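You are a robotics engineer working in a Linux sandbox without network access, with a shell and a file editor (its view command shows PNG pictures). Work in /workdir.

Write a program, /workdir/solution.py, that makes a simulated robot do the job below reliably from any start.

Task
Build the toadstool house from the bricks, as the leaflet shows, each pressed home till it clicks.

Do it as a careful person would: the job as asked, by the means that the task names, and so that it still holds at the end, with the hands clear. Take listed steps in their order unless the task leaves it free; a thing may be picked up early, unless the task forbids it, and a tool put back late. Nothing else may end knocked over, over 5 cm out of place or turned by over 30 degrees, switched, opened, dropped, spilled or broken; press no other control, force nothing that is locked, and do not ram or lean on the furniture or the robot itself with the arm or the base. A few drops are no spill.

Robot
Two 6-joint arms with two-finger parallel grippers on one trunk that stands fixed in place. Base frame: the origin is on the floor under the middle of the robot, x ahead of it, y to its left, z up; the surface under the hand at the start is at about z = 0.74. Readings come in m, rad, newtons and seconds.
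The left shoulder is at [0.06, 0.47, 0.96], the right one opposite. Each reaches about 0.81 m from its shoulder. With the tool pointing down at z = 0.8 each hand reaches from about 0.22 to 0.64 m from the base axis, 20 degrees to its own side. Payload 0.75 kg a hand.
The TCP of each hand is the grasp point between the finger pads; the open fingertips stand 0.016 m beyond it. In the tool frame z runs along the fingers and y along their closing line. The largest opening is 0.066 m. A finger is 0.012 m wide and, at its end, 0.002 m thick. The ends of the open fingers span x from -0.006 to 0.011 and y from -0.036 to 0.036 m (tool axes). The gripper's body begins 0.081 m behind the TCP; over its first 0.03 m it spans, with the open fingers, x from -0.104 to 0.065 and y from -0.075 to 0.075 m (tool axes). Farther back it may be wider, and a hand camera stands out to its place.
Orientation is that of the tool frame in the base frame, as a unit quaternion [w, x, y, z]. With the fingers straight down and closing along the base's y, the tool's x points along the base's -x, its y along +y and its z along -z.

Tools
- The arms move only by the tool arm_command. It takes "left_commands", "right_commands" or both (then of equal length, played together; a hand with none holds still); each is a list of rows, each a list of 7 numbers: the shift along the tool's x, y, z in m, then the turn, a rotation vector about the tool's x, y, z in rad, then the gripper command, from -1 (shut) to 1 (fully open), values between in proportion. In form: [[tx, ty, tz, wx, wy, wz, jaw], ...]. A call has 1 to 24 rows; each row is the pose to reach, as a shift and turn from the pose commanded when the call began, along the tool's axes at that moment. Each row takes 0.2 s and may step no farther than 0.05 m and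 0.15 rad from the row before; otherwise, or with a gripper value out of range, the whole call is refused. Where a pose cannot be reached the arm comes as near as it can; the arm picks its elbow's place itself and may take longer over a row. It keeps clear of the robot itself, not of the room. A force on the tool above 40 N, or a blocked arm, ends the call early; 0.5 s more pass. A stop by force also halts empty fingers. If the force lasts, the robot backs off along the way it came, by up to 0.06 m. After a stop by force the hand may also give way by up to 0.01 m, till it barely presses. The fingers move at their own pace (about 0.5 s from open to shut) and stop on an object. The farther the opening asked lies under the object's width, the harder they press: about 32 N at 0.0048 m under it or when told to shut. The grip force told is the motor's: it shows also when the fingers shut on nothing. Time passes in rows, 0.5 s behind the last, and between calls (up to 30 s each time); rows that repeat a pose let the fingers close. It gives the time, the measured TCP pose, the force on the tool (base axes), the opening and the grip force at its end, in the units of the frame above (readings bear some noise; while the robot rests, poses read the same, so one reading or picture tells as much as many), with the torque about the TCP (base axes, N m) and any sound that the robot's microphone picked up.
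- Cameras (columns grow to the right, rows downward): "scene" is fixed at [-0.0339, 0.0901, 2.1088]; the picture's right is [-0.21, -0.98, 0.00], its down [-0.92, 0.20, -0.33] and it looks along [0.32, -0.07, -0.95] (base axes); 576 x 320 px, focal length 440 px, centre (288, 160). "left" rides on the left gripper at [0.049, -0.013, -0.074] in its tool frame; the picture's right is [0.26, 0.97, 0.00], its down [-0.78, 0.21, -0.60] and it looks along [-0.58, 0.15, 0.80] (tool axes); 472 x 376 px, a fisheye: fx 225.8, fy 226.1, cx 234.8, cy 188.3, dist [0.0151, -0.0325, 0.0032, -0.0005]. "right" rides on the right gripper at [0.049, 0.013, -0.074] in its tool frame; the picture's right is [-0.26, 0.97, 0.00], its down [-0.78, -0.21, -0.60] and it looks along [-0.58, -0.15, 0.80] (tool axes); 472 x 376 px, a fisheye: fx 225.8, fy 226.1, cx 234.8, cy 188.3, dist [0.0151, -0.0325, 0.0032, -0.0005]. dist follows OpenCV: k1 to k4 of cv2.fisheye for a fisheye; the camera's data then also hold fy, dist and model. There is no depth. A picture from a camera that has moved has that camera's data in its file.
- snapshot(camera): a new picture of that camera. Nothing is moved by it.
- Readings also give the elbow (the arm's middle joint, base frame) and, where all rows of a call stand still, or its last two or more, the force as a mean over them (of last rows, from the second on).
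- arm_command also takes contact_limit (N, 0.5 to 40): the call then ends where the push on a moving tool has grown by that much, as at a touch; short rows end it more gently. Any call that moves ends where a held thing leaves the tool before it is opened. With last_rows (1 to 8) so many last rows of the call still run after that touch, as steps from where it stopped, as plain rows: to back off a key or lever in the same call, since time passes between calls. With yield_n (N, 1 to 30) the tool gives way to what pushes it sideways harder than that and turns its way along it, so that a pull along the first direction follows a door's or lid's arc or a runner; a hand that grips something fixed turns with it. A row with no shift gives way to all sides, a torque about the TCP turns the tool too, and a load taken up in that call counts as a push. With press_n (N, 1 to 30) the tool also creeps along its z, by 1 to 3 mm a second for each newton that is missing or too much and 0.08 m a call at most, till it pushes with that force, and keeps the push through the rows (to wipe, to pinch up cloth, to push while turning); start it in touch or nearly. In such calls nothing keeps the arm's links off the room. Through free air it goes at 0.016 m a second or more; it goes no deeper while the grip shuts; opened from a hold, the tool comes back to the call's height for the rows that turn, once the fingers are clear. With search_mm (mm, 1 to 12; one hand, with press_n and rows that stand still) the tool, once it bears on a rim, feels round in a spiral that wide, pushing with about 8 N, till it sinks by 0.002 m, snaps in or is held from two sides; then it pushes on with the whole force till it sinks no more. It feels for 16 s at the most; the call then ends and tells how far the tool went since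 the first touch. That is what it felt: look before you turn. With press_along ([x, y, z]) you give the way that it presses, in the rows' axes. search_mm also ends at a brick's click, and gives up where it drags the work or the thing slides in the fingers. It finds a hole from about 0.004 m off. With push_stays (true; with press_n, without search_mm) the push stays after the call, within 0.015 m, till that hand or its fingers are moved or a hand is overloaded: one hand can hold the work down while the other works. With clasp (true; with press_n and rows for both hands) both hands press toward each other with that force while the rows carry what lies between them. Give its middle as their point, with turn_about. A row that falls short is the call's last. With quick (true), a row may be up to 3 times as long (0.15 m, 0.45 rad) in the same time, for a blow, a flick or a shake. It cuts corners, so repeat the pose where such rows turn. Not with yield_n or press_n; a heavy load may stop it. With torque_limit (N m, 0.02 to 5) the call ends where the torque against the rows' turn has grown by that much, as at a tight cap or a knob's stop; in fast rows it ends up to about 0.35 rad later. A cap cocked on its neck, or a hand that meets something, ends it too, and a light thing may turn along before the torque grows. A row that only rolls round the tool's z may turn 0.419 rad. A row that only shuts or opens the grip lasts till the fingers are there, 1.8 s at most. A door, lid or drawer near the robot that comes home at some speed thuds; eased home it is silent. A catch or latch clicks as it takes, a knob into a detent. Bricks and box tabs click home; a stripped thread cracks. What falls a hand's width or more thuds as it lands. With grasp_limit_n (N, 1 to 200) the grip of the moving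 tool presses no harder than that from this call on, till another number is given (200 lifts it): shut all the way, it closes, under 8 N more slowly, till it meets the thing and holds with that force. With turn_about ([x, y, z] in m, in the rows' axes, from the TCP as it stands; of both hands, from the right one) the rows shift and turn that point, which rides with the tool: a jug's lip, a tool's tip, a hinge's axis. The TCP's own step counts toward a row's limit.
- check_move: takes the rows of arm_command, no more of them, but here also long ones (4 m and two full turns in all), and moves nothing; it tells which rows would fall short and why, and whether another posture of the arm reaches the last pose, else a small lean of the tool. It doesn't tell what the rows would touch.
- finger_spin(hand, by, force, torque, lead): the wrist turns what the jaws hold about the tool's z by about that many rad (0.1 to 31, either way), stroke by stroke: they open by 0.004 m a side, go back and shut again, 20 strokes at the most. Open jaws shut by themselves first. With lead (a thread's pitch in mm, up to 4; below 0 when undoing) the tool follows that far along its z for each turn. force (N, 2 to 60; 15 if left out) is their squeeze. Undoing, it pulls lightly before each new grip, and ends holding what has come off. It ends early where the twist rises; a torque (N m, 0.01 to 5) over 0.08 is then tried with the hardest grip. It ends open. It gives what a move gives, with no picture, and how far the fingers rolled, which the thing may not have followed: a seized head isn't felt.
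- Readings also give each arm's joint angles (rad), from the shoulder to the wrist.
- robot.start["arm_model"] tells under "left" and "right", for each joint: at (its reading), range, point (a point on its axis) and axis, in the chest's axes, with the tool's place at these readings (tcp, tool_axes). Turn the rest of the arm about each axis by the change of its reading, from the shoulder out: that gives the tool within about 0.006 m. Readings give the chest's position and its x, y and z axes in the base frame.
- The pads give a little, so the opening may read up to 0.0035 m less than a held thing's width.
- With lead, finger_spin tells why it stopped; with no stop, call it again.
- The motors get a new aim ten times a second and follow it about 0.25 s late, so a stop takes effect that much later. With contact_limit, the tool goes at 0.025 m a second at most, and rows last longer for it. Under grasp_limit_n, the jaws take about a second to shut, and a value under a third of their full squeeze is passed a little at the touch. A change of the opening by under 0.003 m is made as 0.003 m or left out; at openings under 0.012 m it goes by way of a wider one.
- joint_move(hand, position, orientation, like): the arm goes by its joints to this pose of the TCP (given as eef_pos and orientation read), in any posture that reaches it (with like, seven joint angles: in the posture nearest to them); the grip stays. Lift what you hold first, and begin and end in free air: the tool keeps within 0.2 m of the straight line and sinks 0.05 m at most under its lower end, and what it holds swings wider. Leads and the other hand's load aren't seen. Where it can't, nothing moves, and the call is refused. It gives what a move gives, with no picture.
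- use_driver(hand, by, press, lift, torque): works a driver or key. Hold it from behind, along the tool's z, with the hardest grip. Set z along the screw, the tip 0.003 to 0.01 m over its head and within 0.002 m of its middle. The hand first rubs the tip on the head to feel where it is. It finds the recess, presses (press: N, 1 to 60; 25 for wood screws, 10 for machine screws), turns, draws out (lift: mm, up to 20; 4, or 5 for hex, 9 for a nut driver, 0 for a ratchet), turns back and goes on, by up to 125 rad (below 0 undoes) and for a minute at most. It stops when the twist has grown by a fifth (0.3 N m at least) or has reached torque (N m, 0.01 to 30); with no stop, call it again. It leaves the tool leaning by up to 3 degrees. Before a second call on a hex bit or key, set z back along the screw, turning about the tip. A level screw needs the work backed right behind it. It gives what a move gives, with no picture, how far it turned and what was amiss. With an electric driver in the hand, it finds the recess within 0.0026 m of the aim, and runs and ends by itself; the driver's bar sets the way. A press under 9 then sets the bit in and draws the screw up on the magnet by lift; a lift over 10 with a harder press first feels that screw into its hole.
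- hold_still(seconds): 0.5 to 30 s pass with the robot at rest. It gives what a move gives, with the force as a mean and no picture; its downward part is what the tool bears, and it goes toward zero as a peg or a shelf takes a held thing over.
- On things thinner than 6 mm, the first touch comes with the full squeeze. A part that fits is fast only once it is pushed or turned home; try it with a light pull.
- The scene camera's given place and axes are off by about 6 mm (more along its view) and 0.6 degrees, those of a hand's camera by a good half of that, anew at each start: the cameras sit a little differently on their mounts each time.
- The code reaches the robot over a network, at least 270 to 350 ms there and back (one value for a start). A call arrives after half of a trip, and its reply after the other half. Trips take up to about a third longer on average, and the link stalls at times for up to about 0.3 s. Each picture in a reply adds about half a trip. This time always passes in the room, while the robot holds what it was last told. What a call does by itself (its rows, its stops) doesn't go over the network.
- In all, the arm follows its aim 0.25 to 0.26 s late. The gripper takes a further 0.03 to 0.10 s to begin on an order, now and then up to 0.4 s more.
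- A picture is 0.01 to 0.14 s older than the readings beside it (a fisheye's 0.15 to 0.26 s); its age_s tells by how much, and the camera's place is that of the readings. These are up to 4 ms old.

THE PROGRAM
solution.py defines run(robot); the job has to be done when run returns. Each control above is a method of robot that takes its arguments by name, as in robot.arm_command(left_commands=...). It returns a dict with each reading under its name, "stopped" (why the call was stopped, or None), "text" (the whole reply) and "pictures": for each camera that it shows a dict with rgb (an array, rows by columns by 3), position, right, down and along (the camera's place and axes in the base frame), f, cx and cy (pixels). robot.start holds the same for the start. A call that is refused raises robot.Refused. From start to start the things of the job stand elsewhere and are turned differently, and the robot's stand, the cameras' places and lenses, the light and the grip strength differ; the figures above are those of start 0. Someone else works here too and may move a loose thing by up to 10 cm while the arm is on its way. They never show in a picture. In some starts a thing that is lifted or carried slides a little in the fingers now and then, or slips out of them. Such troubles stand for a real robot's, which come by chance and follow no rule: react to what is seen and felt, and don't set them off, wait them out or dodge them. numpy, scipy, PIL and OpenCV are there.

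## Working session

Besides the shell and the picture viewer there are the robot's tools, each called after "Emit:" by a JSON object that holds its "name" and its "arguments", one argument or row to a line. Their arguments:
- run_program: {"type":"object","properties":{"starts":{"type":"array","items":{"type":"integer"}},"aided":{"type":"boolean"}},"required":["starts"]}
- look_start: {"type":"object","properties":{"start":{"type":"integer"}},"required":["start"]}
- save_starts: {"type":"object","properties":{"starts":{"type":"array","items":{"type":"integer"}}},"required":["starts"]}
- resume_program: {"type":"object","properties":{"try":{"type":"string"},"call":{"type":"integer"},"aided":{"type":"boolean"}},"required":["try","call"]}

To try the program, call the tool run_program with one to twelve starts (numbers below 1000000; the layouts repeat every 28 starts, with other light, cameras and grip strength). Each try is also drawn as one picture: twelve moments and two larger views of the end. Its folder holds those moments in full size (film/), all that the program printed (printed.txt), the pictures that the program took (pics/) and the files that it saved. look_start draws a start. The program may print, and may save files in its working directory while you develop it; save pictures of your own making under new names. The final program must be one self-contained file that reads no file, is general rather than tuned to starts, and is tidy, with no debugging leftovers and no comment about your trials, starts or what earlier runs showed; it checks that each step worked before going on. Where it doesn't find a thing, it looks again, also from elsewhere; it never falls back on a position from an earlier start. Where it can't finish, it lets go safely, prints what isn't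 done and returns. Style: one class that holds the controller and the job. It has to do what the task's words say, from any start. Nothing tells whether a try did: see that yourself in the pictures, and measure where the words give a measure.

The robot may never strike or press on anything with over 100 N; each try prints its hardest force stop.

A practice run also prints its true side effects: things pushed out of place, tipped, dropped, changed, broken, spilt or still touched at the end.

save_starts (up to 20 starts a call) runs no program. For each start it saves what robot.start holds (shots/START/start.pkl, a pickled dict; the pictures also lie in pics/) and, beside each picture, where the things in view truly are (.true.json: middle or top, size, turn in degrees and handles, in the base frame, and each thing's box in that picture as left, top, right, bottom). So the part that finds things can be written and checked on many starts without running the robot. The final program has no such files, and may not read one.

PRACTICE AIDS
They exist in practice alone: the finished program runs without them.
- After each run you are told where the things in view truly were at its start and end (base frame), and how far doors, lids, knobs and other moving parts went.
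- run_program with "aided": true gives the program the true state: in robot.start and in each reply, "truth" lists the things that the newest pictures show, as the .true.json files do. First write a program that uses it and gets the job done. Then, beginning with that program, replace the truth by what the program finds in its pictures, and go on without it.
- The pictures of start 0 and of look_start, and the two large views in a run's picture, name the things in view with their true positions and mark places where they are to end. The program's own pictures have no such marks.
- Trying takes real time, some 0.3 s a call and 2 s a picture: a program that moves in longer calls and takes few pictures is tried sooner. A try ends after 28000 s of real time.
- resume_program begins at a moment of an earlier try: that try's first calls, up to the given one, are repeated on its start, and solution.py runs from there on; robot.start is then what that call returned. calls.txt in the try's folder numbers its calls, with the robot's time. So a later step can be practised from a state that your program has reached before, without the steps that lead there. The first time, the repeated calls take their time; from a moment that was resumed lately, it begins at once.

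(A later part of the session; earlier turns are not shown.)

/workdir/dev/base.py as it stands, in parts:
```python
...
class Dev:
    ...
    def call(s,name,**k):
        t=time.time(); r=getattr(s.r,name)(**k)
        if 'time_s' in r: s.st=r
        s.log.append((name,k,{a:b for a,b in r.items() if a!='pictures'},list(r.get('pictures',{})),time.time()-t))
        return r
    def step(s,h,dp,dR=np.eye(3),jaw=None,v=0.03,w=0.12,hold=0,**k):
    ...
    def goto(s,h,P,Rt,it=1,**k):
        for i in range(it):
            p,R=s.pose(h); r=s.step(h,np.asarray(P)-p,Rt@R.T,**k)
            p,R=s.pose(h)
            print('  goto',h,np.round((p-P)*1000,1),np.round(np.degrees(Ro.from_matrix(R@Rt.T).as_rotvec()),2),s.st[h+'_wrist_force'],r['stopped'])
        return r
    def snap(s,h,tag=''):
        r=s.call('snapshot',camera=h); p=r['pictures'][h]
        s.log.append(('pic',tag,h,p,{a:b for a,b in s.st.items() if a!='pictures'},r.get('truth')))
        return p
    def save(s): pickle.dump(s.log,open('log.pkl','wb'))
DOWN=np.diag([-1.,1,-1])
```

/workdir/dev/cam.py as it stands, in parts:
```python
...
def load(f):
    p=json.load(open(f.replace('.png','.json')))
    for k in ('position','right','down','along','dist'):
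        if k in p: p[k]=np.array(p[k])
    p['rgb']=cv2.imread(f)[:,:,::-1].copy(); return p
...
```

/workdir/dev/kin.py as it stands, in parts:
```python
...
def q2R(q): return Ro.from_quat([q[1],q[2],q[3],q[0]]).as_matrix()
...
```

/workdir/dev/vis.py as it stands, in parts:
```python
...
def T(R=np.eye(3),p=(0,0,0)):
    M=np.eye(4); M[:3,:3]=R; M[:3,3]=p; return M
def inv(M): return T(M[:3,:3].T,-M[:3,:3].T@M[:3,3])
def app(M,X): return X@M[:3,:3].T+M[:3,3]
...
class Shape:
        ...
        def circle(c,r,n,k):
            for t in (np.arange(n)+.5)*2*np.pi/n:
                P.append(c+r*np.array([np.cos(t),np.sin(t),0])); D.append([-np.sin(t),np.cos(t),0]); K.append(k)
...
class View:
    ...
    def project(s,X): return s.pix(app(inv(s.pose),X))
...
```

View /tmp/a.png

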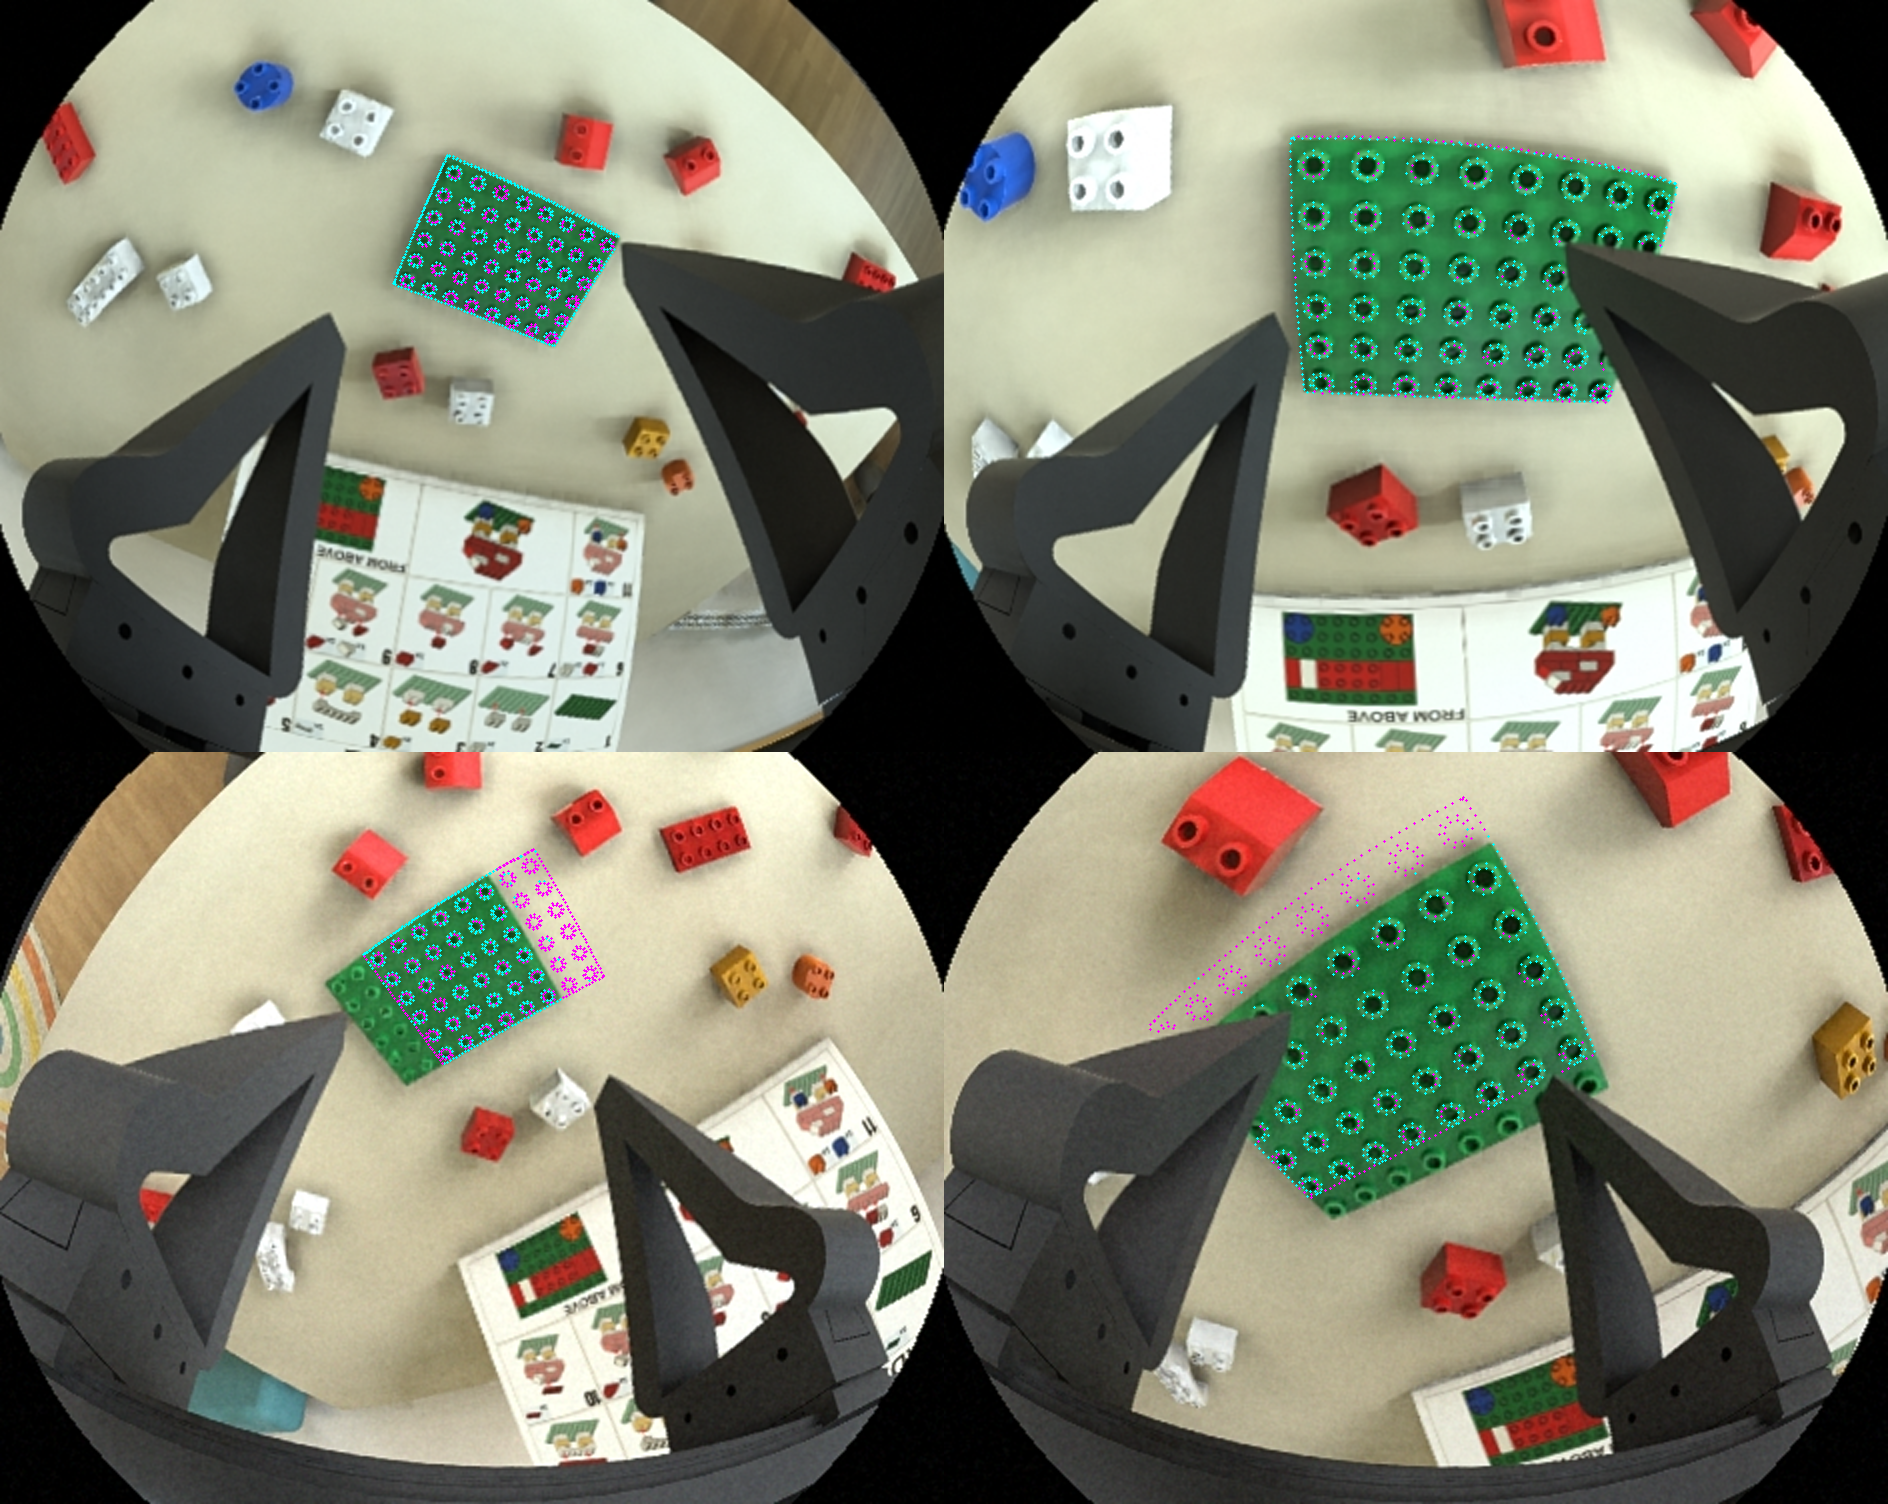

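```bash
cd /workdir; cat > /tmp/a.py <<'E'
import sys; sys.path.insert(0,'dev')
from vis import *
import pickle,json
np.set_printoptions(precision=3,suppress=True,linewidth=200)
from kin import q2R
rows=[]
for s in range(28):
    d=pickle.load(open(f'shots/{s}/start.pkl','rb'))
    for h in ('left','right'):
        p=d['pictures'][h]; v=View(p); Tt=T(q2R(d[h+'_orientation']),d[h+'_eef_pos']); m=inv(Tt)@v.pose
        tips=v.project(app(Tt,np.array([[0.006,-0.033,0.016],[0.006,0.033,0.016]])))
        if s<14: print(s,h,m[:3,3]*1000,m[:3,2],tips.ravel().round(1),p['f'],p['cx'],p['cy'])
        z=5
        im=cv2.resize(p['rgb'][:,:,::-1],None,fx=z,fy=z,interpolation=cv2.INTER_CUBIC)
        for x in (-0.006,0.006):
          for y in (-0.033,0.033):
            q=(v.project(app(Tt,np.array([x,y,0.016])))+0.5)*z-0.5
            cv2.circle(im,tuple(q.round().astype(int)),3,(0,255,255),-1)
        im=np.clip(255*(im/255.)**0.6,0,255).astype(np.uint8)
        if h=='left' and s<8: rows.append(im[100*z:200*z,140*z:330*z])
cv2.imwrite('/tmp/a.png',np.vstack([np.hstack(rows[i:i+2]) for i in range(0,6,2)]))
E
python3 /tmp/a.py
```

```text
0 left [ 48.155 -13.454 -73.309] [-0.578  0.152  0.802] [166.8 131.1 307.2 164.8] 225.8 234.8 188.3
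0 right [ 49.296  13.306 -74.373] [-0.578 -0.154  0.801] [164.7 165.3 303.3 132.5] 225.8 234.8 188.3
1 left [ 48.215 -12.156 -73.186] [-0.576  0.153  0.803] [163.2 131.3 304.3 164.5] 225.8 234.8 188.3
1 right [ 48.845  12.304 -74.316] [-0.577 -0.153  0.802] [166.  164.4 305.2 131.5] 225.8 234.8 188.3
2 left [ 47.811 -13.2   -73.579] [-0.575  0.15   0.804] [166.6 131.  307.  164.5] 225.8 234.8 188.3
2 right [ 49.395  13.362 -73.74 ] [-0.575 -0.155  0.803] [164.8 166.8 304.  133.9] 225.8 234.8 188.3
3 left [ 47.909 -13.553 -73.407] [-0.576  0.153  0.803] [166.6 131.  307.  164.5] 225.8 234.8 188.3
3 right [ 49.044  13.363 -74.001] [-0.576 -0.152  0.803] [163.9 166.  303.1 133.1] 225.8 234.8 188.3
4 left [ 48.443 -12.305 -73.66 ] [-0.574  0.155  0.804] [163.4 131.9 303.6 164.9] 225.8 234.8 188.3
4 right [ 48.069  12.104 -74.168] [-0.576 -0.151  0.804] [165.2 163.7 305.1 130.3] 225.8 234.8 188.3
5 left [ 47.766 -12.052 -73.693] [-0.575  0.152  0.804] [163.7 130.3 304.4 163.6] 225.8 234.8 188.3
5 right [ 49.119  12.261 -73.985] [-0.576 -0.153  0.803] [166.3 165.6 305.7 132.4] 225.8 234.8 188.3
6 left [ 48.74  -12.052 -73.485] [-0.576  0.155  0.803] [162.8 132.1 303.2 165.1] 225.8 234.8 188.3
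6 right [ 48.045  12.059 -74.037] [-0.576 -0.151  0.803] [165.3 163.5 305.4 130.2] 225.8 234.8 188.3
7 left [ 47.665 -12.552 -73.597] [-0.575  0.155  0.803] [164.  130.2 304.7 163.6] 225.8 234.8 188.3
7 right [ 49.492  12.564 -73.89 ] [-0.577 -0.152  0.803] [165.6 166.3 304.9 133.4] 225.8 234.8 188.3
8 left [ 47.78  -12.36  -73.107] [-0.577  0.152  0.803] [164.1 130.6 305.4 164. ] 225.8 234.8 188.3
8 right [ 49.493  12.21  -74.058] [-0.577 -0.151  0.803] [166.3 166.  305.5 133.2] 225.8 234.8 188.3
9 left [ 47.938 -13.252 -73.551] [-0.576  0.155  0.803] [165.6 130.8 306.  164.2] 225.8 234.8 188.3
9 right [ 48.966  13.16  -74.001] [-0.577 -0.15   0.803] [163.7 165.7 303.  132.7] 225.8 234.8 188.3
10 left [ 47.915 -12.147 -73.749] [-0.575  0.152  0.804] [163.9 130.5 304.4 163.8] 225.8 234.8 188.3
10 right [ 49.245  12.31  -74.059] [-0.577 -0.153  0.802] [166.3 165.4 305.7 132.6] 225.8 234.8 188.3
11 left [ 48.76  -13.609 -73.323] [-0.577  0.153  0.803] [166.5 132.8 306.4 166.2] 225.8 234.8 188.3
11 right [ 48.964  13.757 -73.951] [-0.576 -0.153  0.803] [163.3 166.  302.4 132.9] 225.8 234.8 188.3
12 left [ 47.761 -13.154 -73.3  ] [-0.577  0.155  0.802] [165.4 130.2 306.2 163.9] 225.8 234.8 188.3
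12 right [ 49.545  12.807 -74.009] [-0.578 -0.152  0.801] [165.4 165.7 304.5 133.2] 225.8 234.8 188.3
13 left [ 48.26  -13.807 -73.429] [-0.579  0.153  0.801] [167.3 131.1 307.5 164.5] 225.8 234.8 188.3
13 right [ 49.093  13.563 -74.007] [-0.578 -0.153  0.802] [163.7 165.7 302.7 132.6] 225.8 234.8 188.3
```

View /tmp/a.png

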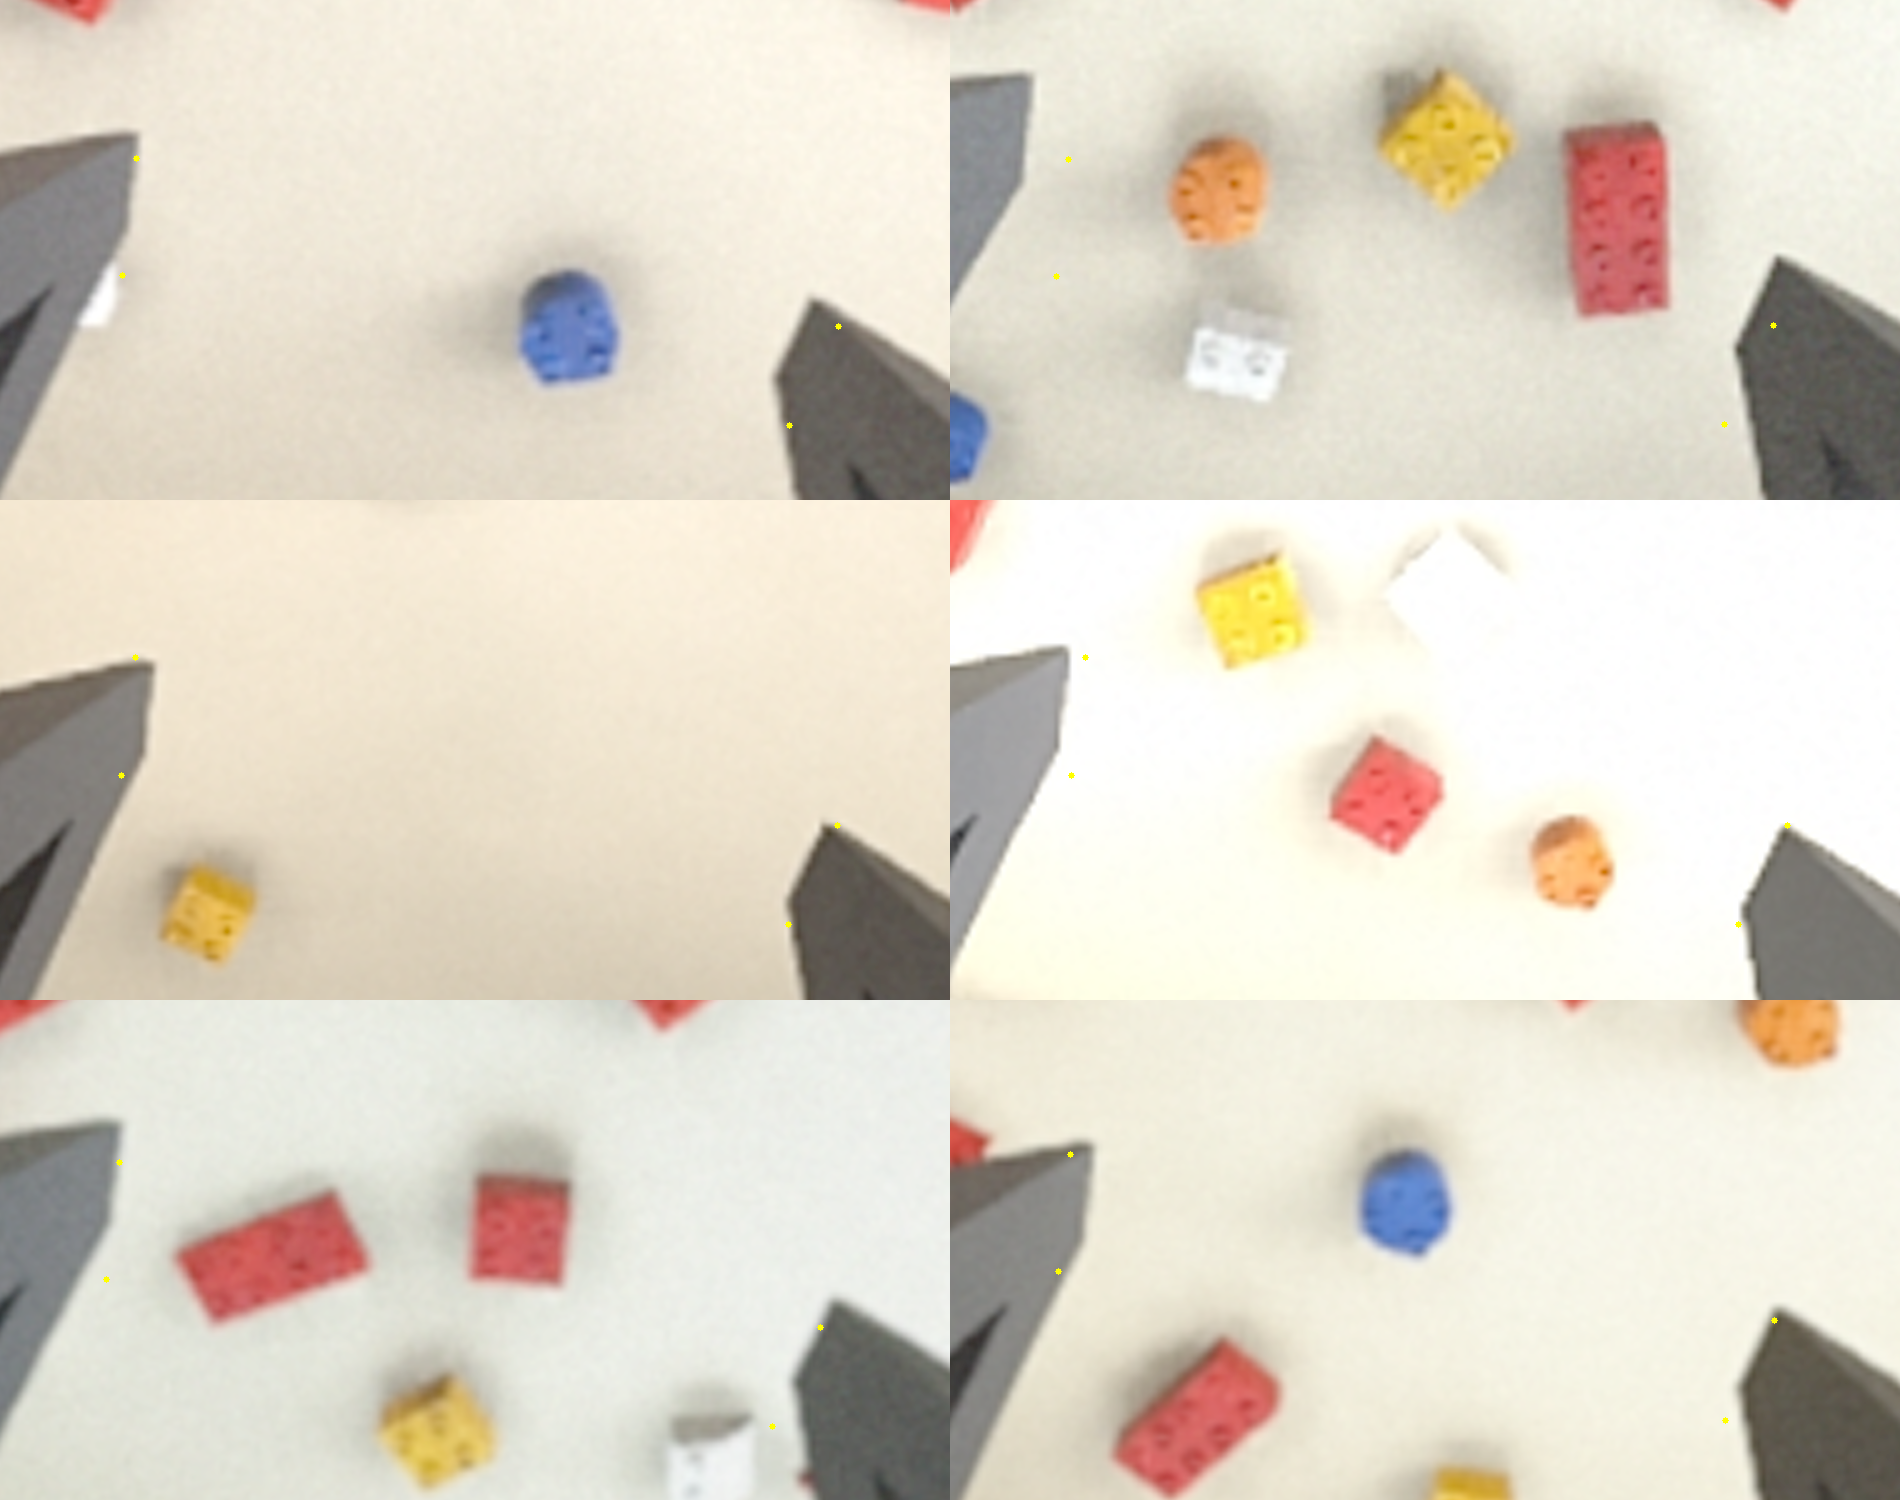

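```bash
cd /workdir; cat dev/kin.py dev/base.py > solution.py; cat >> solution.py <<'E'
def run(robot):
    d=Dev(robot); h='right'
    try:
        d.goto('left',[0.3,0.45,1.0],DOWN)
        d.goto(h,[0.34,-0.119,0.80],DOWN,it=2); d.snap(h)
        for ax in range(3):
            for k,s in enumerate([1]*6+[-1]*12+[1]*12+[-1]*6):
                dp=np.zeros(3); dp[ax]=s*0.0015
                d.step(h,dp)
                if k%6==5: d.snap(h)
        for ax in range(3):
            for k,s in enumerate([1]*3+[-1]*6+[1]*6+[-1]*3):
                dp=np.zeros(3); dp[ax]=s*0.01
                d.step(h,np.zeros(3),Ro.from_rotvec(dp).as_matrix())
                if k%6==2: d.snap(h)
        d.call('hold_still',seconds=3); d.snap(h)
    finally:
        d.save(); print(time.time()-d.t0)
E
```

```text
(no output)
```

Emit:
{"name": "run_program", "arguments": {
  "starts": [16]
}}

```text
start 16: the program ran to its end; ended at 200 s after 195 calls; force stops 0; side effects: none; picture: runs/007_start16/film.png
truly, at the start (base frame, m): green base plate middle [0.321, -0.119, 0.745], turned -150.0 degrees; white two-by-two brick middle [0.517, 0.005, 0.752], turned 138.0 degrees; white two-by-two brick middle [0.457, -0.309, 0.752], turned 129.0 degrees; yellow two-by-two brick middle [0.419, -0.387, 0.752], turned -39.0 degrees; yellow two-by-two brick middle [0.526, 0.114, 0.752], turned 133.0 degrees; white two-by-six arch brick middle [0.398, 0.056, 0.752], turned 71.0 degrees; red two-by-four brick middle [0.43, 0.397, 0.752], turned -115.0 degrees; red two-by-four brick middle [0.452, -0.164, 0.752], turned -4.0 degrees; white two-by-two brick middle [0.526, -0.136, 0.752], turned 120.0 degrees; red two-by-two brick middle [0.419, 0.296, 0.752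], turned 35.0 degrees; red two-by-two sloped brick middle [0.491, 0.216, 0.752], turned 135.0 degrees; red two-by-two sloped brick middle [0.322, -0.381, 0.752], turned -142.0 degrees; red two-by-two brick middle [0.35, 0.223, 0.752], turned -38.0 degrees; red two-by-two sloped brick middle [0.467, -0.066, 0.752], turned -77.0 degrees; white two-by-two sloped brick middle [0.271, 0.129, 0.752], turned -104.0 degrees; red two-by-four building plate middle [0.272, 0.328, 0.745], turned 166.0 degrees
truly, at the end (base frame, m): green base plate middle [0.321, -0.119, 0.745], turned -150.0 degrees; white two-by-two brick middle [0.517, 0.005, 0.752], turned 138.0 degrees; white two-by-two brick middle [0.457, -0.309, 0.752], turned 129.0 degrees; yellow two-by-two brick middle [0.419, -0.387, 0.752], turned -39.0 degrees; yellow two-by-two brick middle [0.526, 0.114, 0.752], turned 133.0 degrees; white two-by-six arch brick middle [0.398, 0.056, 0.752], turned 71.0 degrees; red two-by-four brick middle [0.43, 0.397, 0.752], turned -115.0 degrees; red two-by-four brick middle [0.452, -0.164, 0.752], turned -4.0 degrees; white two-by-two brick middle [0.526, -0.136, 0.752], turned 120.0 degrees; red two-by-two brick middle [0.419, 0.296, 0.752], turned 35.0 degrees; red two-by-two sloped brick middle [0.491, 0.216, 0.752], turned 135.0 degrees; red two-by-two sloped brick middle [0.322, -0.381, 0.752], turned -142.0 degrees; red two-by-two brick middle [0.35, 0.223, 0.752], turned -38.0 degrees; red two-by-two sloped brick middle [0.467, -0.066, 0.752], turned -77.0 degrees; white two-by-two sloped brick middle [0.271, 0.129, 0.752], turned -104.0 degrees; red two-by-four building plate middle [0.272, 0.328, 0.745], turned 166.0 degrees
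  goto left [ 0.  -1.7 -2.2] [-0.23  0.92 -0.11] [7.6, -1.0, 2.0] None
  goto right [ 2.5  3.8 10.9] [ 0.69 -0.46  0.  ] [1.4, 2.5, 2.1] None
  goto right [-0.6 -0.4 -1.7] [ 0.   -0.11  0.  ] [1.1, 1.7, 2.6] None
151.7712287902832
```

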